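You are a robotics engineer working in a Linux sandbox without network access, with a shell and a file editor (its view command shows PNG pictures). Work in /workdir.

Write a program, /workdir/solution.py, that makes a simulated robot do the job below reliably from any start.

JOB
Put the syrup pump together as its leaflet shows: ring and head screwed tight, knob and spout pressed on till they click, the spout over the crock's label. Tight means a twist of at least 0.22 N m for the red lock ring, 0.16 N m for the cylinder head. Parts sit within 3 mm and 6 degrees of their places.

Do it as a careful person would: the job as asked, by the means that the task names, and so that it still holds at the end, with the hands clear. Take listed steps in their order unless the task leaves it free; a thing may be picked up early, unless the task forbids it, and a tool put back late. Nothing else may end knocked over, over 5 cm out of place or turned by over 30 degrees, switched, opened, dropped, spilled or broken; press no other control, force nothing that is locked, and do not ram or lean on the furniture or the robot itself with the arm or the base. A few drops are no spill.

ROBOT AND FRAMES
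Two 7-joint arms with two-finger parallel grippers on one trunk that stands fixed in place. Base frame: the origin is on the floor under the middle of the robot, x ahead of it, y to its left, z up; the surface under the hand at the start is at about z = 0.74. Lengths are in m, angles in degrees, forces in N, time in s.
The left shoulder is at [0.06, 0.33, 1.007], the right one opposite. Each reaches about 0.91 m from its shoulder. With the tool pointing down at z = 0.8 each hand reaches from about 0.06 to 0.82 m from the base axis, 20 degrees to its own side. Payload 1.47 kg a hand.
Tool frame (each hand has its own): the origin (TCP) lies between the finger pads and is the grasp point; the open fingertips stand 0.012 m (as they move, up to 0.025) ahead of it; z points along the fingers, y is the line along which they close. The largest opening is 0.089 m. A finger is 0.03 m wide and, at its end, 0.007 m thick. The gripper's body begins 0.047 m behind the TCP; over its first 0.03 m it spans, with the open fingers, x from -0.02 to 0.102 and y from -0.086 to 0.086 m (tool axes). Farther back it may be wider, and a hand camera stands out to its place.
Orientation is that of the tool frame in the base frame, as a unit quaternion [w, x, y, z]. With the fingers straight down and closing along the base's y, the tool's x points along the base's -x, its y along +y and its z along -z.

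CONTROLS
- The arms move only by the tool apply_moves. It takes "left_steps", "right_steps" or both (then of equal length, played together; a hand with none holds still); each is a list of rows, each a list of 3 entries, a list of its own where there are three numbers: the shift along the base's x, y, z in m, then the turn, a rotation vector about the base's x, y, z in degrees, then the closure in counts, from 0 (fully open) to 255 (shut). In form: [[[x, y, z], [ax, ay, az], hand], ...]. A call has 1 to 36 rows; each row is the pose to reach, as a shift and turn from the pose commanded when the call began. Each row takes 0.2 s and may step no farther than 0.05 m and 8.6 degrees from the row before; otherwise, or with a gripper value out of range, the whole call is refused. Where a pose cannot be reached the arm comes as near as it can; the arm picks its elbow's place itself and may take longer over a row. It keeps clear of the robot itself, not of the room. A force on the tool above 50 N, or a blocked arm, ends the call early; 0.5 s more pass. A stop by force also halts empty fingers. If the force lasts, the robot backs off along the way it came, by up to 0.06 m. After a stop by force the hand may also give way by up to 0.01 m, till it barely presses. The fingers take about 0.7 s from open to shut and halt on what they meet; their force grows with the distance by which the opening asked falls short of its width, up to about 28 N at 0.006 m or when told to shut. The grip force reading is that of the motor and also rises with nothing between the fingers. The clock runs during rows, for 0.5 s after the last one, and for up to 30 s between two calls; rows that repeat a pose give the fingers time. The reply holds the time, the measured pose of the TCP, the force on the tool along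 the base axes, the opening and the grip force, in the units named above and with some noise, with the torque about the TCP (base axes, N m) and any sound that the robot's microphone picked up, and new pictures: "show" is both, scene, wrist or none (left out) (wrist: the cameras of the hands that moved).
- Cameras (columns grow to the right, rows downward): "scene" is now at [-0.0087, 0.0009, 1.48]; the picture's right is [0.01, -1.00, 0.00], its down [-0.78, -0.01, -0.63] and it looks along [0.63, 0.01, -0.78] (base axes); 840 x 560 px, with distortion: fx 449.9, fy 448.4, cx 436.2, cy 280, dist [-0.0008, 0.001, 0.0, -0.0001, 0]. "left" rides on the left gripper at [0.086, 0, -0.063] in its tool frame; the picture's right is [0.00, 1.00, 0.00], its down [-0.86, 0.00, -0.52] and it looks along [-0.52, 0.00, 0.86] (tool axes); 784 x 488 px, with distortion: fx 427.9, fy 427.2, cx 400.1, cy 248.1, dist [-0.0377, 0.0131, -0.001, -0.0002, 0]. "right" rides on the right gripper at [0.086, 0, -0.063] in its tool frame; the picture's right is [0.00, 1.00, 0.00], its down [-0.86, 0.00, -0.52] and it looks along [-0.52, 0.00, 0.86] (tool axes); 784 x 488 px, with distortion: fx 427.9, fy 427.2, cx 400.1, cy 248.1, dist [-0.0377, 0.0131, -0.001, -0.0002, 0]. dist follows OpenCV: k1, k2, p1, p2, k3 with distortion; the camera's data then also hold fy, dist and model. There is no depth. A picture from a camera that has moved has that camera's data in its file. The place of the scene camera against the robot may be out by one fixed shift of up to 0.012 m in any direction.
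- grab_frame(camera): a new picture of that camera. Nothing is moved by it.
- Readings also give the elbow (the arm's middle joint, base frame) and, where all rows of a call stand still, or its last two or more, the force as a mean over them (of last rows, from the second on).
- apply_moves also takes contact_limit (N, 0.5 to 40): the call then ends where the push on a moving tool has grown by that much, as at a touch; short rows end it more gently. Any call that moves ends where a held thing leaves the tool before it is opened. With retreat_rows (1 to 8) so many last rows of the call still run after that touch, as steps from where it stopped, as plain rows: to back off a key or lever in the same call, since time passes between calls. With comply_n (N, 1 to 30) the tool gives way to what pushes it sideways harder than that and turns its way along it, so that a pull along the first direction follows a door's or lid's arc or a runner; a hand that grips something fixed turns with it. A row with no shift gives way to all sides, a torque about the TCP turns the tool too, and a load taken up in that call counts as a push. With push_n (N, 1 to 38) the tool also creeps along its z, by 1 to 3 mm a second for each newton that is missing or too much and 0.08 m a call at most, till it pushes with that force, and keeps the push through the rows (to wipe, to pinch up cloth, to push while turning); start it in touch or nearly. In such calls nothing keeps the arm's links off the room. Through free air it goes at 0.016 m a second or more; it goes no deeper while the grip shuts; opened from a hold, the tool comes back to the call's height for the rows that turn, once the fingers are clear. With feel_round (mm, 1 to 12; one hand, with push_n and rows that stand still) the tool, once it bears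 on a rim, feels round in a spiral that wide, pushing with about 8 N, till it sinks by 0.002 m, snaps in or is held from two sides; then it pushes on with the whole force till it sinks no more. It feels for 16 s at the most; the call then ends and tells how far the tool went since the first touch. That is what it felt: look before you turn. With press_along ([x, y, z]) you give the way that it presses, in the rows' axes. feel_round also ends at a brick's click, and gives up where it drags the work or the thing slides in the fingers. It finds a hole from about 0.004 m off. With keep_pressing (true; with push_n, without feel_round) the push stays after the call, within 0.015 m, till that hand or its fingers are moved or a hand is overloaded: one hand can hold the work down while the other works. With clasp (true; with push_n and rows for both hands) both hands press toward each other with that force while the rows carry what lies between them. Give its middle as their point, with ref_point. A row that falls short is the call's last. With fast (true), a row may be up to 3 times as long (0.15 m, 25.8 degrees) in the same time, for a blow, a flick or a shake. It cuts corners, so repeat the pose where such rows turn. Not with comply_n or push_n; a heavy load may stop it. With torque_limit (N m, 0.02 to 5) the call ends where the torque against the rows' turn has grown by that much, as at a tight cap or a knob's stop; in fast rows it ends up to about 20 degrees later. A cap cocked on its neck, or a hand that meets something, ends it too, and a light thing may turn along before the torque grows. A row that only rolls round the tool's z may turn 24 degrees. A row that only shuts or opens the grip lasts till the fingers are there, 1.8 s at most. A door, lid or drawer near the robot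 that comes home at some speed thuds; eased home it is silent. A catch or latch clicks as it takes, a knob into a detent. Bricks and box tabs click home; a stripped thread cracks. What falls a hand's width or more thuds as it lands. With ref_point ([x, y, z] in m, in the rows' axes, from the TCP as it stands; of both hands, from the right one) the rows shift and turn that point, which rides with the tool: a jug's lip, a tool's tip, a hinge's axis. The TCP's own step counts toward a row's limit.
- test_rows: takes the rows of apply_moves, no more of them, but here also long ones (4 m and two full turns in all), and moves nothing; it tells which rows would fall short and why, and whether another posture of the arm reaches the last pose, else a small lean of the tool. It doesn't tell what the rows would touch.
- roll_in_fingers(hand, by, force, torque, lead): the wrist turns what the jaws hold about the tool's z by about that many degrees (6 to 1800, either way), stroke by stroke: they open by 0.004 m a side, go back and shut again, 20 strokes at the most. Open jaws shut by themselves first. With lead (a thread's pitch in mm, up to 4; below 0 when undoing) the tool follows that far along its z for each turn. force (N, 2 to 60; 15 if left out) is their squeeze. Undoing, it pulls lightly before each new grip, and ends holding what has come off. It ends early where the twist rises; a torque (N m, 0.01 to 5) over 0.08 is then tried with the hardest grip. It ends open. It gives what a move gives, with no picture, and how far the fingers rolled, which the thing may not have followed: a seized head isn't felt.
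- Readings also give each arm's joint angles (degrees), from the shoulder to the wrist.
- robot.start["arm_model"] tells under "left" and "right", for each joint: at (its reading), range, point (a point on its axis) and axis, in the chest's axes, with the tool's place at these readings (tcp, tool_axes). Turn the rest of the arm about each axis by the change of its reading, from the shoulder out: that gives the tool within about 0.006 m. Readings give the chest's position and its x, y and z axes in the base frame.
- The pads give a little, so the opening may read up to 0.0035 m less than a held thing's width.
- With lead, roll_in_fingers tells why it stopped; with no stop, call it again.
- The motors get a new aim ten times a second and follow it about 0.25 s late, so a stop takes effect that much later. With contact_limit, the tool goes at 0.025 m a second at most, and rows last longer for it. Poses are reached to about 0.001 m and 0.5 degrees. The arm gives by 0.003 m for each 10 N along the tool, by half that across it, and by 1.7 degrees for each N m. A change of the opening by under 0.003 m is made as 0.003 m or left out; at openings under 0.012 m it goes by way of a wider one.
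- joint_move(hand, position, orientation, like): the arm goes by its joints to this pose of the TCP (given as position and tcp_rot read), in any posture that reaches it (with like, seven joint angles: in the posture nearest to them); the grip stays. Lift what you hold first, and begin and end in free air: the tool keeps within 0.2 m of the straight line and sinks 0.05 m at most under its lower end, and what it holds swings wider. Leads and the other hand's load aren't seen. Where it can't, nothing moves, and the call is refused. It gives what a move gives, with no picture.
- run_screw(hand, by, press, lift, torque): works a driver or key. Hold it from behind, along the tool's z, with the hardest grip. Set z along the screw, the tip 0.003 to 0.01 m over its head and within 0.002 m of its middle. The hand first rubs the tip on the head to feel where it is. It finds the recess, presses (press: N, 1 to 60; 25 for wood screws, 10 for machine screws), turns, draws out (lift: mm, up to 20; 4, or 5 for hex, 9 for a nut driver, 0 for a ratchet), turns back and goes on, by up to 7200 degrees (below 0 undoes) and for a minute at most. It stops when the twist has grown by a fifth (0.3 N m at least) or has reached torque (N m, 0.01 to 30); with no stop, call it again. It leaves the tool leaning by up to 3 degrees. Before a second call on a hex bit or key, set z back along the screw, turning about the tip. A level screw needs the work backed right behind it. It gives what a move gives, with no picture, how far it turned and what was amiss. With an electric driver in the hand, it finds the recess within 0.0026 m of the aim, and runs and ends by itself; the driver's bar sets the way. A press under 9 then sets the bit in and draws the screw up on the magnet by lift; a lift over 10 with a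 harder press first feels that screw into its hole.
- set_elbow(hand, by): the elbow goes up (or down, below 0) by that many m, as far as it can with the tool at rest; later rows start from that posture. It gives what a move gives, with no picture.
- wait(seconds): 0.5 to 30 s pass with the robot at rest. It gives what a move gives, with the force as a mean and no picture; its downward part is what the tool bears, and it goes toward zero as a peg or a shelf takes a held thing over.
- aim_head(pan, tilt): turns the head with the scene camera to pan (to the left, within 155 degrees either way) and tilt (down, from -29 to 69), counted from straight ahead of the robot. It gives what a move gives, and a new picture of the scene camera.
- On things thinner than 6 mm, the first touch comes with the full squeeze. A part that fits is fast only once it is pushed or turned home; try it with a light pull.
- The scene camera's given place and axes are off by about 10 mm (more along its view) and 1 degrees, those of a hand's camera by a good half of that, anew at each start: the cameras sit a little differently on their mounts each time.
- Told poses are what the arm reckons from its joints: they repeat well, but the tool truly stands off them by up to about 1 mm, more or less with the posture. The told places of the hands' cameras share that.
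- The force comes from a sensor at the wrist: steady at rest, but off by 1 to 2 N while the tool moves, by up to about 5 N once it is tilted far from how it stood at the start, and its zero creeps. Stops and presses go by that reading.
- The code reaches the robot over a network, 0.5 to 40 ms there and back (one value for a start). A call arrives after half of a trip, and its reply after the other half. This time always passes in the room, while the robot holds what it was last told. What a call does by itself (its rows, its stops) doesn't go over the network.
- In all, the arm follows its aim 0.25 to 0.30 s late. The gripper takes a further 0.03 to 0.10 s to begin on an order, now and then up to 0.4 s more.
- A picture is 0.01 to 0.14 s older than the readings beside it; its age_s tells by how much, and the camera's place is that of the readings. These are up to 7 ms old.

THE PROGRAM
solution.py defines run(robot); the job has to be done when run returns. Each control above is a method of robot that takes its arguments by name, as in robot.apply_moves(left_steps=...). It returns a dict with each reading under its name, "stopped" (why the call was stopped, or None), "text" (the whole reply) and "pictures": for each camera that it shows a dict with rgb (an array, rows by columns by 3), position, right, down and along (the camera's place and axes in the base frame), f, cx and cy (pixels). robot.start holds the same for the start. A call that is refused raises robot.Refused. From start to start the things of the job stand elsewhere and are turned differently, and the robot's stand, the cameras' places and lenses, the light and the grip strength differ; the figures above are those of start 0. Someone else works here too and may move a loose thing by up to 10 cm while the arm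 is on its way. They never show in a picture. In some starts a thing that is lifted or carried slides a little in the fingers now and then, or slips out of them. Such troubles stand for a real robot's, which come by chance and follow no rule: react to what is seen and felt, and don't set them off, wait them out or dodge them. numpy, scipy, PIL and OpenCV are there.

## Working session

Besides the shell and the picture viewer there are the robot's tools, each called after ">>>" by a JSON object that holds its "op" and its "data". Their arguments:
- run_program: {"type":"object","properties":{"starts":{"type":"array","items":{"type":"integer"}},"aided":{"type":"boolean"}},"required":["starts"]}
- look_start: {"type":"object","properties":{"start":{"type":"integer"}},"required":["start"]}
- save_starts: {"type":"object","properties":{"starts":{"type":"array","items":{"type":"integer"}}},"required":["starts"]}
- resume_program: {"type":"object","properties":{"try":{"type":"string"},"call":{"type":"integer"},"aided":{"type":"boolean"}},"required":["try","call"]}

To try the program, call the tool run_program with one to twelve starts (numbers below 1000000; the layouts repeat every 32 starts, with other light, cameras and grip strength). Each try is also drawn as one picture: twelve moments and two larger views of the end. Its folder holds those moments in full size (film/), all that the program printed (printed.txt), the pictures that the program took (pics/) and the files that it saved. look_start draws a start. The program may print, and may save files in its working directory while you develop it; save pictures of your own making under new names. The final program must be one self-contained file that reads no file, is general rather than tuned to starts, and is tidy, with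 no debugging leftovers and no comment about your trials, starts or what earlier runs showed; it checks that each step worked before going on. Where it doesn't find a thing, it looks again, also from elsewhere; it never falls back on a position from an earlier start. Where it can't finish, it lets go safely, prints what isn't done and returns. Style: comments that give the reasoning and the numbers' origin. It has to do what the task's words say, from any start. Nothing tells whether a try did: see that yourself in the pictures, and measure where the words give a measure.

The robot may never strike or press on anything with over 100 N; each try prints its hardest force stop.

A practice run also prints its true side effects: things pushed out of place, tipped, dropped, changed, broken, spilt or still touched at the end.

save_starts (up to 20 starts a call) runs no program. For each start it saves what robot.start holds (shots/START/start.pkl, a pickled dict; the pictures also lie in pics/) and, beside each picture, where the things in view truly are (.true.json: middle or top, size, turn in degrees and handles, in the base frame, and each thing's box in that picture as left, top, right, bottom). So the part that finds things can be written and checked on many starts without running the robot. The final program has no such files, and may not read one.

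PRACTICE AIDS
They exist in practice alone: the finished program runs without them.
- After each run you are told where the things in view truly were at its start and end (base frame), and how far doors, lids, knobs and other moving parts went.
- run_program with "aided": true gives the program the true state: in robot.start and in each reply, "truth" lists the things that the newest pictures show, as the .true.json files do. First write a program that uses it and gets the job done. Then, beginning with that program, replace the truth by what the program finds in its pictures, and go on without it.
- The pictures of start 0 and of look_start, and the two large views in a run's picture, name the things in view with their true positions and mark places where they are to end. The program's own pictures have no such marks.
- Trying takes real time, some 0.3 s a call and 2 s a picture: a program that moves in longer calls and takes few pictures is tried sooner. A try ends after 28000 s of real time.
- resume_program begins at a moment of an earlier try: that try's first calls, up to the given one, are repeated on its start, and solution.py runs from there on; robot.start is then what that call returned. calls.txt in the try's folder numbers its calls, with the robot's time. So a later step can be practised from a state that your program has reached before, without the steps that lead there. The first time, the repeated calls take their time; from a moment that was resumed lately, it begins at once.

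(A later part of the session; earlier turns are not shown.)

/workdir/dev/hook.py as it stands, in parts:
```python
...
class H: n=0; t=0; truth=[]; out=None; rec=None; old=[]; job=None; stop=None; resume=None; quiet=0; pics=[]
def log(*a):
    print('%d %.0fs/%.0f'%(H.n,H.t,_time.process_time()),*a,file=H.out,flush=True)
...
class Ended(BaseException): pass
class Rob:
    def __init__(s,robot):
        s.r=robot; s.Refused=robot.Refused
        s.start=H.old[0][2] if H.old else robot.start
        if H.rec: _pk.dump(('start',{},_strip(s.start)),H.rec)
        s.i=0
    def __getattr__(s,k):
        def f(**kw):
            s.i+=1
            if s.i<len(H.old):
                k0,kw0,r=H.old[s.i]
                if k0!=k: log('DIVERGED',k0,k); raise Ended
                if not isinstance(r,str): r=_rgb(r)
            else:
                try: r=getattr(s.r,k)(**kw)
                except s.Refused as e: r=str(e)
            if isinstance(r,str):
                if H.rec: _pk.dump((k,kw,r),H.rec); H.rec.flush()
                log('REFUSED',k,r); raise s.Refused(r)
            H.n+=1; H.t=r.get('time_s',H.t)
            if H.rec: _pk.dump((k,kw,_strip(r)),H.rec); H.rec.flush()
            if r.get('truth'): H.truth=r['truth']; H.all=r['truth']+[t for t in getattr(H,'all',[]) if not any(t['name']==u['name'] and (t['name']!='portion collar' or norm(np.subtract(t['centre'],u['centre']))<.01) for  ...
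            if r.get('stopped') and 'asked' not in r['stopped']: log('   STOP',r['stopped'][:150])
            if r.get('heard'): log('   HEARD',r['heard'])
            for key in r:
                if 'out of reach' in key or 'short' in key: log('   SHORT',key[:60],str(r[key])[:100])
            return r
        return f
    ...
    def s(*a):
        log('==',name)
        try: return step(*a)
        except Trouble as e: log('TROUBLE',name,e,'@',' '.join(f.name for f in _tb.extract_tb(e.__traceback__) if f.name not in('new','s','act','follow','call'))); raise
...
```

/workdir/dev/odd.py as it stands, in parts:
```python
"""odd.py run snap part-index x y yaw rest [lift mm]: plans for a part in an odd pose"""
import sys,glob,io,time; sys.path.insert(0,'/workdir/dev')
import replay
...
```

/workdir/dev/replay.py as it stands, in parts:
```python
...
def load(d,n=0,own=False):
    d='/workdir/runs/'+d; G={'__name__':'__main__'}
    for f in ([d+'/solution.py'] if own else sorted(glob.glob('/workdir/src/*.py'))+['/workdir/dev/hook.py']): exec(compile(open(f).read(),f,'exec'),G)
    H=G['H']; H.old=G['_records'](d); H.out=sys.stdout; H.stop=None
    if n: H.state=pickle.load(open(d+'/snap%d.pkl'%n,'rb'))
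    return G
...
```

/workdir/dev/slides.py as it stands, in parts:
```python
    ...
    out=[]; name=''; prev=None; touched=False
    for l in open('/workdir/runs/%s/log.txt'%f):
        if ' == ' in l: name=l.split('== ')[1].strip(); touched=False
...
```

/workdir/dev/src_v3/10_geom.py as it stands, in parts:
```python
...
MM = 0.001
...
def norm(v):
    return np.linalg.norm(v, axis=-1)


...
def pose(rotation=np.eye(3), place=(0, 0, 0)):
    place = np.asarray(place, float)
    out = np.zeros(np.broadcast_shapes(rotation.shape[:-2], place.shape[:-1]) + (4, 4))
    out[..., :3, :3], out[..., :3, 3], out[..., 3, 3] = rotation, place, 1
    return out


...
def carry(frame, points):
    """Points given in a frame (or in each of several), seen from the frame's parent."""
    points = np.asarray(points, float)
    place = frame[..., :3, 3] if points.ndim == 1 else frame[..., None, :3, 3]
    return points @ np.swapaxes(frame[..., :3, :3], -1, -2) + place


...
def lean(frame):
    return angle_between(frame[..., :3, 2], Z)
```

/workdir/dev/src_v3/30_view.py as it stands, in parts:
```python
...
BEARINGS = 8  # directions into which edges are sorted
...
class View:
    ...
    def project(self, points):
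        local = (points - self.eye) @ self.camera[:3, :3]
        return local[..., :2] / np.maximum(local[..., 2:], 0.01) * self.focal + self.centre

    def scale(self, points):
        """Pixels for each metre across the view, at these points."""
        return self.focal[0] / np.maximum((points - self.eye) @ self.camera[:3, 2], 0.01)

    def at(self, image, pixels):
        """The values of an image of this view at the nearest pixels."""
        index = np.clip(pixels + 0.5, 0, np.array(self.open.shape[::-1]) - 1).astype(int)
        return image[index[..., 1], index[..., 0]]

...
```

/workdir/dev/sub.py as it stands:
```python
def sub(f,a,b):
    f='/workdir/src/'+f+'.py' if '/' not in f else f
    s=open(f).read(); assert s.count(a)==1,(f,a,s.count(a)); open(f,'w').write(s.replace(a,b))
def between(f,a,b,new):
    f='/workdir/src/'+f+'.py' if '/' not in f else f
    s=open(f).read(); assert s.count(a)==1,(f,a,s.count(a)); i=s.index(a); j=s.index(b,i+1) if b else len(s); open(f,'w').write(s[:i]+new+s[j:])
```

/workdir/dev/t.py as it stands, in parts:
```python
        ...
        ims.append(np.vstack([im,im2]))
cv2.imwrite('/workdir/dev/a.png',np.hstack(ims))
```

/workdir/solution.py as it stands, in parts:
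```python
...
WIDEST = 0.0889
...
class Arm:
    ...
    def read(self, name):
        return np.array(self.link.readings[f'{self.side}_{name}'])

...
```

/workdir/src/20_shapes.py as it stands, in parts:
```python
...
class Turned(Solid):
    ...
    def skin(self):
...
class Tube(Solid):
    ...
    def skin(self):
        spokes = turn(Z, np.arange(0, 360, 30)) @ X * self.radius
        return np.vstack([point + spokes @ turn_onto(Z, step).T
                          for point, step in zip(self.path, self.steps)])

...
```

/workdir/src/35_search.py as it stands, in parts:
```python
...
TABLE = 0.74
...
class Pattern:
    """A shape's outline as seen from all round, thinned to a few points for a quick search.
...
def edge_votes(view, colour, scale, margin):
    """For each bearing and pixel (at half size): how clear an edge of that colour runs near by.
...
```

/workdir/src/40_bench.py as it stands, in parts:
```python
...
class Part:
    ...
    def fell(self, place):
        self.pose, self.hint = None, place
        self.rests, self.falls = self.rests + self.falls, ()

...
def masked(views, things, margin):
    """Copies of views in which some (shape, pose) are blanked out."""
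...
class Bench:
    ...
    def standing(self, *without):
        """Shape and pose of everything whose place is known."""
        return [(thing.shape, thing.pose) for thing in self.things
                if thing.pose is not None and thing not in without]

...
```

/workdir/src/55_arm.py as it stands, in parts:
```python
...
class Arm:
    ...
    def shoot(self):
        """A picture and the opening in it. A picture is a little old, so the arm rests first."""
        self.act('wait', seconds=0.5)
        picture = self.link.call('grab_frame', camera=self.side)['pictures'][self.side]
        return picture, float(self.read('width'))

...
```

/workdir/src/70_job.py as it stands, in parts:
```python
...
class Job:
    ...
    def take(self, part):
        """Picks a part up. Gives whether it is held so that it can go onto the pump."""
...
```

```bash
cd /workdir && cat > /tmp/e3.py <<'E'
import sys; sys.path.insert(0,'/workdir/dev')
from sub import *
h='/workdir/dev/hook.py'
sub(h,"try: r=getattr(s.r,k)(**kw)","try: r=_fault(s.r,k,kw) or getattr(s.r,k)(**kw)")
sub(h,"class Rob:",'''H.drop={}; H.fuse=None; H.rng=None
def _fault(robot,k,kw):
    """practice only: lets the held part fall"""
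    a=H.job and H.job.arm
    if not(a and a.held and H.drop.get(a.held.name,0)>0 and k in('apply_moves','joint_move') and 'contact_limit' not in kw): return
    H.rng=H.rng or np.random.default_rng(int(abs(robot.start['pictures']['left']['f']*1000)))
    if H.fuse is None: H.fuse=H.rng.choice([1,1,1,2,2,3])
    H.fuse-=1
    if H.fuse>=0: return
    H.fuse=None; n=H.drop[a.held.name]; H.drop[a.held.name]-=1
    if H.rng.random()>n: return
    key=a.side+'_steps'; still=[[0,0,0],[0,0,0],255]; rows=kw.get(key,[still]); i=H.rng.integers(len(rows)//3,len(rows))
    rows=rows[:i]+[[*rows[i][:2],int(255*(1-(a.read('width')+.007)/WIDEST))]]
    r=robot.apply_moves(**{key:rows}); r=dict(robot.apply_moves(**{key:[still]})); r['stopped']='the held thing left the tool'
    log('DROP',a.held.name,r[a.side+'_position']); return r
class Rob:''')
E
python /tmp/e3.py; cat dev/mk.sh; dev/mk.sh dev "H.stop='lock ring'; H.drop={'pump body':1,'cover':3}"; tail -3 solution.py | cut -c1-150
```

```text
#!/bin/bash
# mk.sh final | mk.sh dev ["python statements"]
cd /workdir
if [ "$1" = final ]; then cat src/*.py > solution.py; else cat src/*.py dev/hook.py > solution.py; echo "$2" >> solution.py; fi
python -c "
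import os; os.chdir('/tmp'); exec(open('/workdir/solution.py').read())"
    except Exception: log('CRASH',_tb.format_exc()); print('CRASH',_tb.format_exc()[-200:])
    import resource; log('END memory',resource.getrusage(resource.RUSAGE_SELF).ru_maxrss//1024)
H.stop='lock ring'; H.drop={'pump body':1,'cover':3}
```

>>> {"op": "run_program", "data": {"starts": [95,67,83,74,66,69], "aided": true}}

```text
start 95: the program ran to its end; ended at 3194 s after 1066 calls; force stops 0; side effects: none; picture: runs/032_start95/film.png
truly, at the start (base frame, m): syrup crock middle [0.444, 0.15, 0.79], turned 82.0 degrees; pump body middle [0.526, 0.291, 0.804], turned -77.0 degrees; crock cover middle [0.558, 0.459, 0.748], turned -98.0 degrees; large valve ball middle [0.346, -0.081, 0.749], turned 176.0 degrees; small valve ball middle [0.711, -0.01, 0.746], turned 163.0 degrees; pump spring middle [0.572, 0.106, 0.775], turned -36.0 degrees; plunger middle [0.35, 0.039, 0.787], turned 60.0 degrees; portion collar middle [0.677, 0.247, 0.746], turned -46.0 degrees; portion collar middle [0.552, 0.04, 0.754], turned -105.0 degrees; red lock ring middle [0.363, 0.268, 0.746], turned -104.0 degrees; cylinder head middle [0.369, 0.451, 0.748], turned 47.0 degrees; pump knob middle [0.694, 0.142, 0.753], turned 117.0 degrees; pump spout middle [0.491, -0.095, 0.775], turned -90.0 degrees; black roller middle [0.575, -0.205, 0.765], turned -90.0 degrees; drying board middle [0.515, -0.03, 0.754], turned -90.0 degrees; red roller middle [0.575, -0.267, 0.765], turned -90.0 degrees
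truly, at the end (base frame, m): syrup crock middle [0.444, 0.15, 0.79], turned 82.0 degrees; pump body middle [0.416, 0.117, 0.904], turned 39.0 degrees; crock cover middle [0.558, 0.459, 0.748], turned -98.0 degrees; large valve ball middle [0.346, -0.081, 0.749], turned 176.0 degrees; small valve ball middle [0.711, -0.01, 0.746], turned 163.0 degrees; pump spring middle [0.572, 0.106, 0.775], turned -36.0 degrees; plunger middle [0.35, 0.039, 0.787], turned 60.0 degrees; portion collar middle [0.677, 0.247, 0.746], turned -46.0 degrees; portion collar middle [0.552, 0.04, 0.754], turned -105.0 degrees; red lock ring middle [0.363, 0.268, 0.746], turned -104.0 degrees; cylinder head middle [0.369, 0.451, 0.748], turned 47.0 degrees; pump knob middle [0.694, 0.142, 0.753], turned 117.0 degrees; pump spout middle [0.491, -0.095, 0.775], turned -90.0 degrees; brass thumb nut middle [0.38, -0.504, 0.748], turned -90.0 degrees; brass thumb nut middle [0.38, -0.442, 0.748], turned -90.0 degrees; green nozzle cap middle [0.38, -0.566, 0.75], turned -90.0 degrees
pump body: it slipped out of the fingers
pump body: the pump body isn't to be seen
pump body: the pump body isn't to be seen
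pump body: the pump body isn't to be seen
pump body: the pump body isn't to be seen
pump body: the pump body isn't to be seen
pump body: the pump body isn't to be seen
Not done: pump body, cover, lock ring, small ball, large ball, spring, plunger, cylinder head, collar, collar, knob, spout

start 67: the program ran to its end; ended at 3270 s after 950 calls; force stops 0; side effects: none; picture: runs/032_start67/film.png
truly, at the start (base frame, m): syrup crock middle [0.59, 0.149, 0.79], turned -95.0 degrees; pump body middle [0.651, 0.276, 0.804], turned 98.0 degrees; crock cover middle [0.639, 0.426, 0.748], turned -95.0 degrees; large valve ball middle [0.489, 0.0, 0.757], turned -70.0 degrees; small valve ball middle [0.474, 0.09, 0.746], turned -173.0 degrees; pump spring middle [0.736, -0.051, 0.775], turned 103.0 degrees; plunger middle [0.693, -0.107, 0.795], turned -13.0 degrees; portion collar middle [0.381, 0.06, 0.746], turned -151.0 degrees; portion collar middle [0.66, -0.043, 0.754], turned -95.0 degrees; red lock ring middle [0.467, 0.258, 0.746], turned 11.0 degrees; cylinder head middle [0.412, 0.339, 0.748], turned -102.0 degrees; pump knob middle [0.718, 0.012, 0.753], turned -45.0 degrees; pump spout middle [0.535, -0.108, 0.775], turned -90.0 degrees; drying board middle [0.558, -0.043, 0.754], turned -90.0 degrees; crumb pan middle [0.45, -0.3, 0.749], turned -90.0 degrees; black roller middle [0.625, -0.205, 0.765], turned -90.0 degrees
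truly, at the end (base frame, m): syrup crock middle [0.589, 0.149, 0.79], turned -95.0 degrees; pump body middle [0.596, 0.144, 0.904], turned -130.0 degrees; crock cover middle [0.639, 0.426, 0.748], turned -95.0 degrees; large valve ball middle [0.489, 0.0, 0.757], turned -70.0 degrees; small valve ball middle [0.474, 0.09, 0.746], turned -173.0 degrees; pump spring middle [0.736, -0.051, 0.775], turned 103.0 degrees; plunger middle [0.693, -0.107, 0.795], turned -13.0 degrees; portion collar middle [0.381, 0.06, 0.746], turned -151.0 degrees; portion collar middle [0.66, -0.043, 0.754], turned -95.0 degrees; red lock ring middle [0.467, 0.258, 0.746], turned 11.0 degrees; cylinder head middle [0.412, 0.339, 0.748], turned -102.0 degrees; pump knob middle [0.718, 0.012, 0.753], turned -45.0 degrees; pump spout middle [0.535, -0.108, 0.775], turned -90.0 degrees; brass thumb nut middle [0.43, -0.504, 0.748], turned -90.0 degrees; green nozzle cap middle [0.43, -0.566, 0.75], turned -90.0 degrees; brass thumb nut middle [0.43, -0.442, 0.748], turned -90.0 degrees
pump body: it slipped out of the fingers
pump body: no hand can get at it
pump body: no hand can get at it
pump body: no hand can get at it
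pump body: the pump body isn't to be seen
pump body: the pump body isn't to be seen
pump body: no hand can get at it
Not done: pump body, cover, lock ring, small ball, large ball, spring, plunger, cylinder head, collar, collar, knob, spout

start 83: the program ran to its end; ended at 4036 s after 1087 calls; force stops 0; side effects: none; picture: runs/032_start83/film.png
truly, at the start (base frame, m): syrup crock middle [0.586, 0.121, 0.79], turned -88.0 degrees; pump body middle [0.645, 0.255, 0.804], turned -88.0 degrees; crock cover middle [0.509, 0.396, 0.748], turned -82.0 degrees; large valve ball middle [0.721, 0.03, 0.749], turned -51.0 degrees; small valve ball middle [0.605, -0.082, 0.754], turned -31.0 degrees; pump spring middle [0.395, 0.074, 0.775], turned 108.0 degrees; plunger middle [0.55, -0.048, 0.795], turned -20.0 degrees; portion collar middle [0.452, 0.057, 0.746], turned 126.0 degrees; portion collar middle [0.696, -0.042, 0.754], turned 5.0 degrees; red lock ring middle [0.431, 0.164, 0.746], turned 89.0 degrees; cylinder head middle [0.462, 0.281, 0.748], turned -173.0 degrees; pump knob middle [0.626, -0.179, 0.761], turned -11.0 degrees; pump spout middle [0.541, -0.145, 0.775], turned -90.0 degrees; crumb pan middle [0.45, -0.35, 0.749], turned -90.0 degrees; drying board middle [0.565, -0.08, 0.754], turned -90.0 degrees; black roller middle [0.625, -0.255, 0.765], turned -90.0 degrees
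truly, at the end (base frame, m): syrup crock middle [0.587, 0.152, 0.79], turned -118.0 degrees; pump body middle [0.588, 0.151, 0.81], turned -118.0 degrees; crock cover middle [0.509, 0.396, 0.748], turned -82.0 degrees; large valve ball middle [0.721, 0.03, 0.749], turned -51.0 degrees; small valve ball middle [0.605, -0.082, 0.754], turned -31.0 degrees; pump spring middle [0.395, 0.074, 0.775], turned 108.0 degrees; plunger middle [0.55, -0.048, 0.795], turned -20.0 degrees; portion collar middle [0.452, 0.057, 0.746], turned 126.0 degrees; portion collar middle [0.696, -0.042, 0.754], turned 5.0 degrees; red lock ring middle [0.431, 0.164, 0.746], turned 89.0 degrees; cylinder head middle [0.462, 0.281, 0.748], turned -173.0 degrees; pump knob middle [0.626, -0.179, 0.761], turned -11.0 degrees; pump spout middle [0.541, -0.145, 0.775], turned -90.0 degrees; brass thumb nut middle [0.43, -0.492, 0.748], turned -90.0 degrees; brass thumb nut middle [0.43, -0.554, 0.748], turned -90.0 degrees; green nozzle cap middle [0.43, -0.616, 0.75], turned -90.0 degrees
pump body: it slipped out of the fingers
pump body: the pump body isn't to be seen
pump body: the pump body isn't to be seen
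pump body: the pump body isn't to be seen
pump body: the pump body isn't to be seen
pump body: the pump body isn't to be seen
pump body: the pump body isn't to be seen
Not done: pump body, cover, lock ring, small ball, large ball, spring, plunger, cylinder head, collar, collar, knob, spout

start 74: the program ran to its end; ended at 3427 s after 959 calls; force stops 0; side effects: none; picture: runs/032_start74/film.png
truly, at the start (base frame, m): syrup crock middle [0.632, 0.062, 0.79], turned -89.0 degrees; pump body middle [0.674, 0.227, 0.804], turned -95.0 degrees; crock cover middle [0.639, 0.377, 0.748], turned -99.0 degrees; large valve ball middle [0.724, -0.021, 0.749], turned -16.0 degrees; small valve ball middle [0.728, -0.145, 0.754], turned -109.0 degrees; pump spring middle [0.491, -0.2, 0.783], turned -140.0 degrees; plunger middle [0.429, -0.123, 0.787], turned -120.0 degrees; portion collar middle [0.65, -0.134, 0.754], turned 0.0 degrees; portion collar middle [0.804, -0.121, 0.746], turned 115.0 degrees; red lock ring middle [0.48, 0.14, 0.746], turned 88.0 degrees; cylinder head middle [0.541, 0.239, 0.748], turned -139.0 degrees; pump knob middle [0.527, -0.082, 0.763], turned 7.0 degrees; pump spout middle [0.591, -0.195, 0.775], turned -90.0 degrees; drying board middle [0.615, -0.13, 0.754], turned -90.0 degrees; crumb pan middle [0.5, -0.4, 0.749], turned -90.0 degrees; black roller middle [0.675, -0.305, 0.765], turned -90.0 degrees
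truly, at the end (base frame, m): syrup crock middle [0.681, 0.182, 0.79], turned -90.0 degrees; pump body middle [0.68, 0.164, 0.85], turned -79.0 degrees; crock cover middle [0.639, 0.377, 0.748], turned -99.0 degrees; large valve ball middle [0.724, -0.021, 0.749], turned -16.0 degrees; small valve ball middle [0.728, -0.145, 0.754], turned -109.0 degrees; pump spring middle [0.491, -0.2, 0.783], turned -140.0 degrees; plunger middle [0.429, -0.123, 0.787], turned -120.0 degrees; portion collar middle [0.65, -0.134, 0.754], turned 0.0 degrees; portion collar middle [0.804, -0.121, 0.746], turned 115.0 degrees; red lock ring middle [0.48, 0.14, 0.746], turned 88.0 degrees; cylinder head middle [0.541, 0.239, 0.748], turned -139.0 degrees; pump knob middle [0.527, -0.082, 0.763], turned 7.0 degrees; pump spout middle [0.591, -0.195, 0.775], turned -90.0 degrees; brass thumb nut middle [0.48, -0.542, 0.748], turned -90.0 degrees; brass thumb nut middle [0.48, -0.604, 0.748], turned -90.0 degrees; crumb pan middle [0.5, -0.4, 0.749], turned -90.0 degrees
pump body: it slipped out of the fingers
pump body: the pump body isn't to be seen
pump body: the pump body isn't to be seen
pump body: the pump body isn't to be seen
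pump body: the pump body isn't to be seen
pump body: the pump body isn't to be seen
pump body: the pump body isn't to be seen
Not done: pump body, cover, lock ring, small ball, large ball, spring, plunger, cylinder head, collar, collar, knob, spout

start 66: the program ran to its end; ended at 3590 s after 970 calls; force stops 0; side effects: none; picture: runs/032_start66/film.png
truly, at the start (base frame, m): syrup crock middle [0.518, -0.029, 0.79], turned -92.0 degrees; pump body middle [0.622, 0.099, 0.804], turned -91.0 degrees; crock cover middle [0.569, 0.25, 0.748], turned -75.0 degrees; large valve ball middle [0.666, 0.005, 0.749], turned 122.0 degrees; small valve ball middle [0.335, -0.163, 0.746], turned 23.0 degrees; pump spring middle [0.488, -0.287, 0.783], turned 176.0 degrees; plunger middle [0.439, -0.316, 0.795], turned 90.0 degrees; portion collar middle [0.357, -0.083, 0.746], turned -176.0 degrees; portion collar middle [0.607, -0.222, 0.754], turned 145.0 degrees; red lock ring middle [0.381, 0.094, 0.746], turned 27.0 degrees; cylinder head middle [0.384, 0.236, 0.748], turned 34.0 degrees; pump knob middle [0.372, -0.018, 0.753], turned 126.0 degrees; pump spout middle [0.686, -0.113, 0.752], turned 14.0 degrees; drying board middle [0.515, -0.23, 0.754], turned -90.0 degrees; black roller middle [0.575, -0.405, 0.765], turned -90.0 degrees; scratched plate middle [0.6, 0.43, 0.752], turned -90.0 degrees
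truly, at the end (base frame, m): syrup crock middle [0.518, -0.022, 0.79], turned -91.0 degrees; pump body middle [0.518, -0.028, 0.849], turned -98.0 degrees; crock cover middle [0.569, 0.25, 0.748], turned -75.0 degrees; large valve ball middle [0.666, 0.005, 0.749], turned 122.0 degrees; small valve ball middle [0.335, -0.163, 0.746], turned 23.0 degrees; pump spring middle [0.488, -0.287, 0.783], turned 176.0 degrees; plunger middle [0.439, -0.316, 0.795], turned 90.0 degrees; portion collar middle [0.357, -0.083, 0.746], turned -176.0 degrees; portion collar middle [0.607, -0.222, 0.754], turned 145.0 degrees; red lock ring middle [0.381, 0.094, 0.746], turned 27.0 degrees; cylinder head middle [0.384, 0.236, 0.748], turned 34.0 degrees; pump knob middle [0.372, -0.018, 0.753], turned 126.0 degrees; pump spout middle [0.686, -0.113, 0.752], turned 14.0 degrees; crumb pan middle [0.4, -0.5, 0.749], turned -90.0 degrees; black thumb nut middle [0.515, 0.612, 0.822], turned -90.0 degrees; brass thumb nut middle [0.38, -0.642, 0.748], turned -90.0 degrees
pump body: it slipped out of the fingers
pump body: the pump body isn't to be seen
pump body: the pump body isn't to be seen
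pump body: the pump body isn't to be seen
pump body: the pump body isn't to be seen
pump body: the pump body isn't to be seen
pump body: the pump body isn't to be seen
Not done: pump body, cover, lock ring, small ball, large ball, spring, plunger, cylinder head, collar, collar, knob, spout

start 69: the program ran to its end; ended at 2792 s after 793 calls; force stops 0; side effects: none; picture: runs/032_start69/film.png
truly, at the start (base frame, m): syrup crock middle [0.57, 0.01, 0.79], turned -90.0 degrees; pump body middle [0.606, 0.139, 0.804], turned 71.0 degrees; crock cover middle [0.639, 0.292, 0.748], turned -98.0 degrees; large valve ball middle [0.597, -0.067, 0.749], turned 159.0 degrees; small valve ball middle [0.448, -0.034, 0.746], turned 122.0 degrees; pump spring middle [0.525, -0.166, 0.783], turned 130.0 degrees; plunger middle [0.697, 0.02, 0.787], turned 95.0 degrees; portion collar middle [0.661, -0.295, 0.746], turned -117.0 degrees; portion collar middle [0.399, -0.022, 0.746], turned -131.0 degrees; red lock ring middle [0.45, 0.181, 0.746], turned -77.0 degrees; cylinder head middle [0.446, 0.365, 0.748], turned 121.0 degrees; pump knob middle [0.439, 0.062, 0.753], turned 18.0 degrees; pump spout middle [0.541, -0.245, 0.775], turned -90.0 degrees; drying board middle [0.565, -0.18, 0.754], turned -90.0 degrees; black roller middle [0.625, -0.355, 0.765], turned -90.0 degrees; crumb pan middle [0.45, -0.45, 0.749], turned -90.0 degrees
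truly, at the end (base frame, m): syrup crock middle [0.569, 0.009, 0.79], turned -90.0 degrees; pump body middle [0.564, 0.006, 0.847], turned -65.0 degrees; crock cover middle [0.639, 0.292, 0.748], turned -98.0 degrees; large valve ball middle [0.597, -0.067, 0.749], turned 159.0 degrees; small valve ball middle [0.448, -0.034, 0.746], turned 122.0 degrees; pump spring middle [0.525, -0.166, 0.783], turned 130.0 degrees; plunger middle [0.697, 0.02, 0.787], turned 95.0 degrees; portion collar middle [0.661, -0.295, 0.746], turned -117.0 degrees; portion collar middle [0.399, -0.022, 0.746], turned -131.0 degrees; red lock ring middle [0.45, 0.181, 0.746], turned -77.0 degrees; cylinder head middle [0.446, 0.365, 0.748], turned 121.0 degrees; pump knob middle [0.439, 0.062, 0.753], turned 18.0 degrees; pump spout middle [0.541, -0.245, 0.775], turned -90.0 degrees; brass thumb nut middle [0.43, -0.592, 0.748], turned -90.0 degrees; crumb pan middle [0.45, -0.45, 0.749], turned -90.0 degrees; brass thumb nut middle [0.43, -0.654, 0.748], turned -90.0 degrees
pump body: it slipped out of the fingers
pump body: the pump body isn't to be seen
pump body: no hand can get at it
pump body: the pump body isn't to be seen
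pump body: no hand can get at it
pump body: no hand can get at it
pump body: the pump body isn't to be seen
Not done: pump body, cover, lock ring, small ball, large ball, spring, plunger, cylinder head, collar, collar, knob, spout
```

```bash
cd /workdir; for r in runs/032_*; do echo $r; grep -E "taken|DROP" $r/log.txt | head -2; grep -A8 DROP $r/log.txt | grep -E "find" | head -3 | cut -c1-150; done; cat > dev/drops.py <<'E'
"""drops.py runs: first search view after each drop -> dev/a.png"""
import sys,cv2,numpy as np,re
sys.path.insert(0,'/workdir/dev'); import replay
ims=[]
for run in sys.argv[1:]:
    G=replay.load(run); ds=[int(l.split()[0]) for l in open('/workdir/runs/%s/log.txt'%run) if 'DROP' in l]; n=0
    for k,kw,r in G['H'].old[1:]:
        if isinstance(r,str): continue
        n+=1
        if k=='grab_frame' and ds and n>ds[0]:
            ds.pop(0); im=cv2.resize(cv2.imread(r['pictures'][kw['camera']]['file']),None,fx=.55,fy=.55,interpolation=cv2.INTER_AREA); cv2.putText(im,run[9:]+' '+str(n),(4,16),0,.5,(0,255,255)); ims.append(im)
cols=3; ims+=[ims[0]*0]*(-len(ims)%cols)
cv2.imwrite('/workdir/dev/a.png',np.vstack([np.hstack(ims[i:i+cols]) for i in range(0,len(ims),cols)]))
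E
python dev/drops.py $(cd runs; ls -d 032_*)
```

```text
runs/032_start66
69 131s/87   taken w 0.0381 27.7
73 135s/87 DROP pump body [0.547, -0.0462, 1.0463]
84 152s/90   find crock m0.19 [ 0.557 -0.03   0.79 ] hd177.4 ln0.0 err[38.8 -2.2 -0.2] true hd177 ln0
93 168s/93   find crock m0.37 [ 0.517 -0.029  0.79 ] hd177.5 ln0.0 err[-1.  -0.8  0. ] true hd177 ln0
102 183s/131   find pump body m0.12 [0.767 0.034 0.797] hd-86.6 ln0.0 err[246.1  60.1 -49.7] true hd156 ln50
runs/032_start67
70 139s/87   taken w 0.038 27.8
74 145s/88 DROP pump body [0.6183, 0.1312, 1.0462]
85 160s/90   find crock m0.34 [0.591 0.15  0.79 ] hd174.8 ln0.0 err[ 1.6  1.1 -0.2] true hd175 ln0
94 172s/131   find pump body m0.13 [0.858 0.232 0.772] hd92.3 ln101.0 err[ 261.8   87.7 -132. ] true hd140 ln0
103 214s/165   find pump body m0.13 [0.806 0.03  0.811] hd-89.6 ln0.0 err[ 209.8 -114.2  -92.8] true hd140 ln0
runs/032_start69
71 138s/86   taken w 0.0382 28.4
75 145s/86 DROP pump body [0.6091, 0.0271, 1.0447]
86 163s/89   find crock m0.35 [0.569 0.008 0.79 ] hd-1.0 ln0.0 err[-0.1 -0.9 -0.3] true hd-180 ln0
95 177s/132   find pump body m0.20 [0.706 0.    0.763] hd-84.4 ln105.8 err[142.1  -5.8 -84. ] true hd-155 ln46
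104 220s/175   find pump body m0.18 [0.696 0.006 0.77 ] hd92.6 ln110.8 err[132.4  -0.3 -77.4] true hd-155 ln46
runs/032_start74
69 130s/86   taken w 0.0376 27.7
73 134s/86 DROP pump body [0.6585, 0.0548, 1.0497]
84 150s/88   find crock m0.42 [0.631 0.062 0.79 ] hd0.2 ln0.0 err[-0.   0.2  0.5] true hd-180 ln0
93 164s/132   find pump body m0.21 [0.723 0.032 0.77 ] hd87.3 ln102.5 err[ 92.2 -11.5 -80. ] true hd-172 ln50
102 207s/167   find pump body m0.16 [0.711 0.032 0.768] hd88.3 ln108.4 err[ 80.3 -10.6 -81.5] true hd-172 ln50
runs/032_start83
67 128s/88   taken w 0.0381 27.7
71 133s/88 DROP pump body [0.622, 0.1397, 1.045]
82 150s/89   find crock m0.54 [0.586 0.121 0.79 ] hd1.5 ln0.0 err[-0.   0.3 -0.2] true hd-178 ln0
91 163s/132   find pump body m0.21 [0.71  0.124 0.764] hd92.1 ln105.0 err[124.9  33.2 -83.9] true hd-171 ln49
100 206s/169   find pump body m0.14 [0.824 0.019 0.772] hd-7.5 ln95.8 err[238.9 -72.4 -75.7] true hd-171 ln49
runs/032_start95
67 135s/97   taken w 0.038 28.4
71 141s/97 DROP pump body [0.3956, 0.1407, 1.045]
82 157s/99   find crock m0.31 [0.441 0.151 0.79 ] hd-8.0 ln0.0 err[-2.6  0.6  0.1] true hd-8 ln0
91 175s/102   find crock m0.27 [0.446 0.15  0.79 ] hd172.1 ln0.0 err[1.8 0.2 0. ] true hd-8 ln0
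100 190s/105   find crock m0.29 [0.447 0.147 0.79 ] hd171.9 ln0.0 err[ 3.5 -3.  -0. ] true hd-8 ln0
```

View /workdir/dev/a.png

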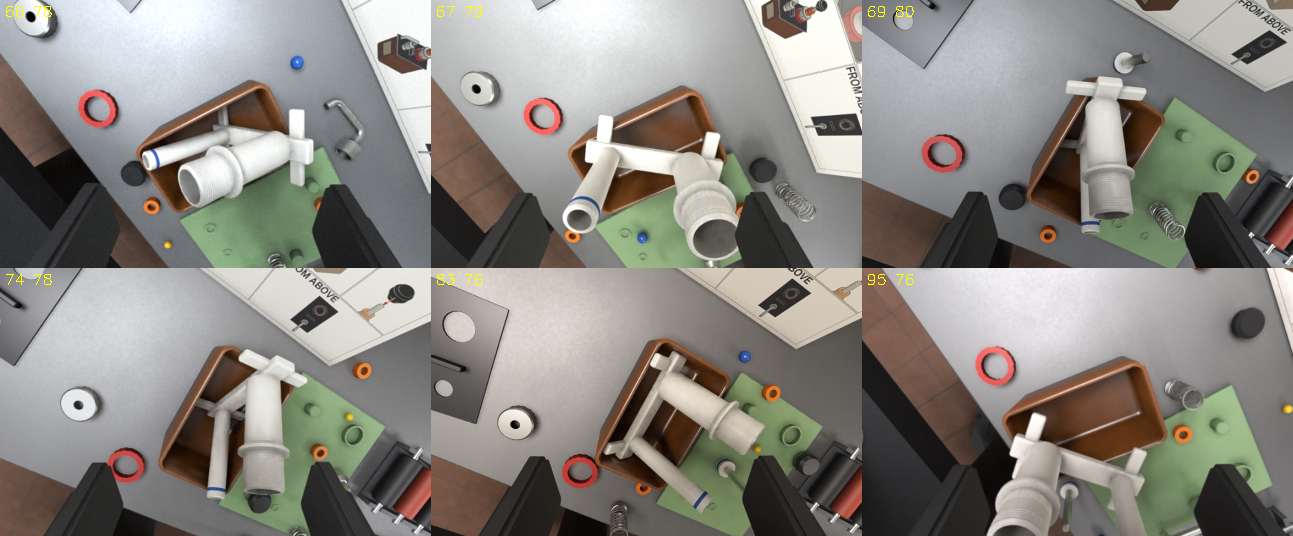

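```bash
cd /workdir && export OMP_NUM_THREADS=1 OPENBLAS_NUM_THREADS=1; cat > dev/cases.py <<'E'
"""cases(run): for each drop: (G, job, part, groups of three search views, truth)"""
import sys,glob,io,pickle,numpy as np
sys.path.insert(0,'/workdir/dev'); import replay
def cases(run,groups=2):
    L=[l for l in open('/workdir/runs/%s/log.txt'%run) if 'slipped out' in l]
    snaps=sorted(int(f.split('snap')[-1][:-4]) for f in glob.glob('/workdir/runs/%s/snap*.pkl'%run))
    for l in L:
        d=int(l.split()[0]); G,j=replay.at(run,max(s for s in snaps if s<d)); G['H'].out=io.StringIO()
        p=next(p for p in j.bench.parts if p not in j.bench.levels); n=0; views=[]; truth=None
        for k,kw,r in G['H'].old[1:]:
            if isinstance(r,str): continue
            n+=1
            if n==d: hint=r[(kw.get('hand') or ('left' if 'left_steps' in kw else 'right'))+'_position'][:2]
            if n>d and k=='grab_frame' and len(views)<3*groups:
                s=kw['camera']; a=j.arms[s=='right']; views.append(a.view(G['_rgb'](r)['pictures'][s],G['WIDEST']))
                truth=truth or next((t for t in r.get('truth',[]) if t['name']==G['_NAME'][p.name]),None)
        p.fell(np.array(hint))
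        yield G,j,p,[views[i:i+3] for i in range(0,len(views),3)],truth
E
cat > dev/tum.py <<'E'
import sys,time; sys.path.insert(0,'/workdir/dev')
from cases import cases
CODE='''
def tumbled(part, views, low, high, plan):
    shape, pattern, chance = part.shape, Pattern(part.sketch or part.shape), np.random.default_rng(SEED)
    def score(rotations, middles, maps):
        total = 0
        for view, votes in zip(views, maps):
            side = np.argmax(np.einsum('ni,nij->nj', view.eye - middles, rotations) @ pattern.SIDES.T, 1)
            back = np.swapaxes(rotations, 1, 2)
            points = middles[:, None] + pattern.points[side,:-1] @ back
            pixels = view.project(points)
            run = view.project(points + pattern.directions[side,:-1] @ back * MM) - pixels
            bearing = np.int32(np.round(np.arctan2(run[..., 0], -run[..., 1]) / np.pi * BEARINGS)) % BEARINGS
            px = np.int32(pixels / 2 + 1.5)
            total = total + votes.take(np.ravel_multi_index((bearing, px[..., 1], px[..., 0]), votes.shape, mode='clip')).mean(1)
        return total / len(views)
    count = plan[0][0]
    rotations, middles = Rotation.random(count, chance).as_matrix(), chance.uniform(low, high, (count, 3))
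    for keep, rounds, blur in plan[1:]:
        maps = [edge_votes(view, part.colour, view.scale((low + high) / 2) * blur, 1) for view in views]
        scores = np.concatenate([score(rotations[i:i+4000], middles[i:i+4000], maps) for i in range(0, len(middles), 4000)])
        best = np.argsort(-scores)[:keep]
        rotations, middles, scores = rotations[best], middles[best], scores[best]
        for _ in range(rounds):
            size = blur * MM * np.exp(chance.uniform(-0.5, 2, (keep, 1)))
            step = chance.normal(size=(keep, 6)) * size * (chance.random((keep, 6)) < 0.45)
            pivot = shape.skin[chance.integers(len(shape.skin), size=keep)] - shape.middle
            r = rotations @ Rotation.from_rotvec(step[:, :3] / (0.6*shape.reach)).as_matrix()
            m = middles + np.einsum('nij,nj->ni', rotations, pivot + step[:, 3:]) - np.einsum('nij,nj->ni', r, pivot)
            s = score(r, m, maps)
            up = (s > scores) & np.all((m > low) & (m < high), 1)
            rotations[up], middles[up], scores[up] = r[up], m[up], s[up]
        ok=(norm(middles-TRUE['centre'])<.012)&(abs(lean(rotations)-TRUE['tilt'])<10)
        print('   blur',blur,'best %.1f'%scores.max(),'true n',ok.sum(),'%.1f'%scores[ok].max(initial=0),'rank',(scores>scores[ok].max(initial=0)).sum(),end=';')
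    best = np.argsort(-scores)
    return pose(rotations[best], middles[best]) @ pose(place=-shape.middle)
'''
plan=eval(sys.argv[1])
for run in sys.argv[2:]:
    for G,j,p,groups,T in cases(run):
        G['TRUE']=T; G['SEED']=0; exec(CODE,G); globals().update(G); b=j.bench; t=time.time()
        views=masked(groups[0],b.standing(p,b.board,b.crock),3)
        c=np.r_[p.hint,TABLE]; P=tumbled(p,views,c-[.13,.13,0],c+[.13,.13,.18],plan)
        print('\n',run,p.name,'%.0fs'%(time.time()-t),'err',((carry(P[0],p.shape.middle)-T['centre'])*1e3).round(),'lean %.0f'%lean(P[0]),T['tilt'],'off hint',(T['centre']-c).round(2))
E
P='[(100000,),(3000,40,4),(1000,80,2),(200,150,1)]'; python dev/tum.py "$P" 032_start66 032_start67 032_start69 030_start41 > /tmp/a.txt 2>&1 & python dev/tum.py "$P" 032_start74 032_start83 032_start95; wait; cat /tmp/a.txt
```

```text
   blur 4 best 24.7 true n 8 23.7 rank 23;   blur 2 best 30.1 true n 19 30.1 rank 0;   blur 1 best 38.3 true n 21 38.3 rank 0;
 <function run at 0x7fd0ae7065c0> pump body 10s err [-0.  0. -1.] lean 50 50 off hint [-0.03 -0.01  0.11]
   blur 4 best 27.0 true n 7 26.0 rank 9;   blur 2 best 33.2 true n 12 33.2 rank 0;   blur 1 best 43.2 true n 12 43.2 rank 0;
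 <function run at 0x7fd0aaf12840> pump body 9s err [ 0. -1. -1.] lean 50 49 off hint [-0.04 -0.05  0.11]
   blur 4 best 25.0 true n 1 19.1 rank 373;   blur 2 best 28.6 true n 1 28.6 rank 0;   blur 1 best 38.9 true n 3 38.9 rank 0;
 <function run at 0x7fd0a9386b60> pump body 7s err [ 1. -1. -0.] lean 0 0 off hint [ 0.02 -0.02  0.16]
   blur 4 best 23.9 true n 7 23.9 rank 0;   blur 2 best 31.8 true n 14 31.8 rank 0;   blur 1 best 42.5 true n 16 42.5 rank 0;
 <function run at 0x7fcfb2c3a5c0> pump body 10s err [-1. -0. -1.] lean 51 50 off hint [-0.03  0.02  0.11]
   blur 4 best 25.2 true n 0 0.0 rank 3000;   blur 2 best 33.4 true n 5 33.4 rank 0;   blur 1 best 43.5 true n 7 43.5 rank 0;
 <function run at 0x7fcfaf30e700> pump body 7s err [ 0.  1. -1.] lean 1 0 off hint [-0.02  0.01  0.16]
   blur 4 best 23.5 true n 3 21.7 rank 40;   blur 2 best 30.6 true n 11 30.6 rank 0;   blur 1 best 40.4 true n 15 40.4 rank 0;
 <function run at 0x7fcfadaaa980> pump body 8s err [-1. -1. -0.] lean 47 46 off hint [-0.05 -0.02  0.11]
   blur 4 best 36.4 true n 3 26.2 rank 1572;   blur 2 best 43.0 true n 2 32.9 rank 528;   blur 1 best 38.6 true n 2 38.6 rank 0;
 <function run at 0x7fcfadaa8c20> cover 8s err [0. 1. 0.] lean 173 172 off hint [-0.04 -0.11  0.02]
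```

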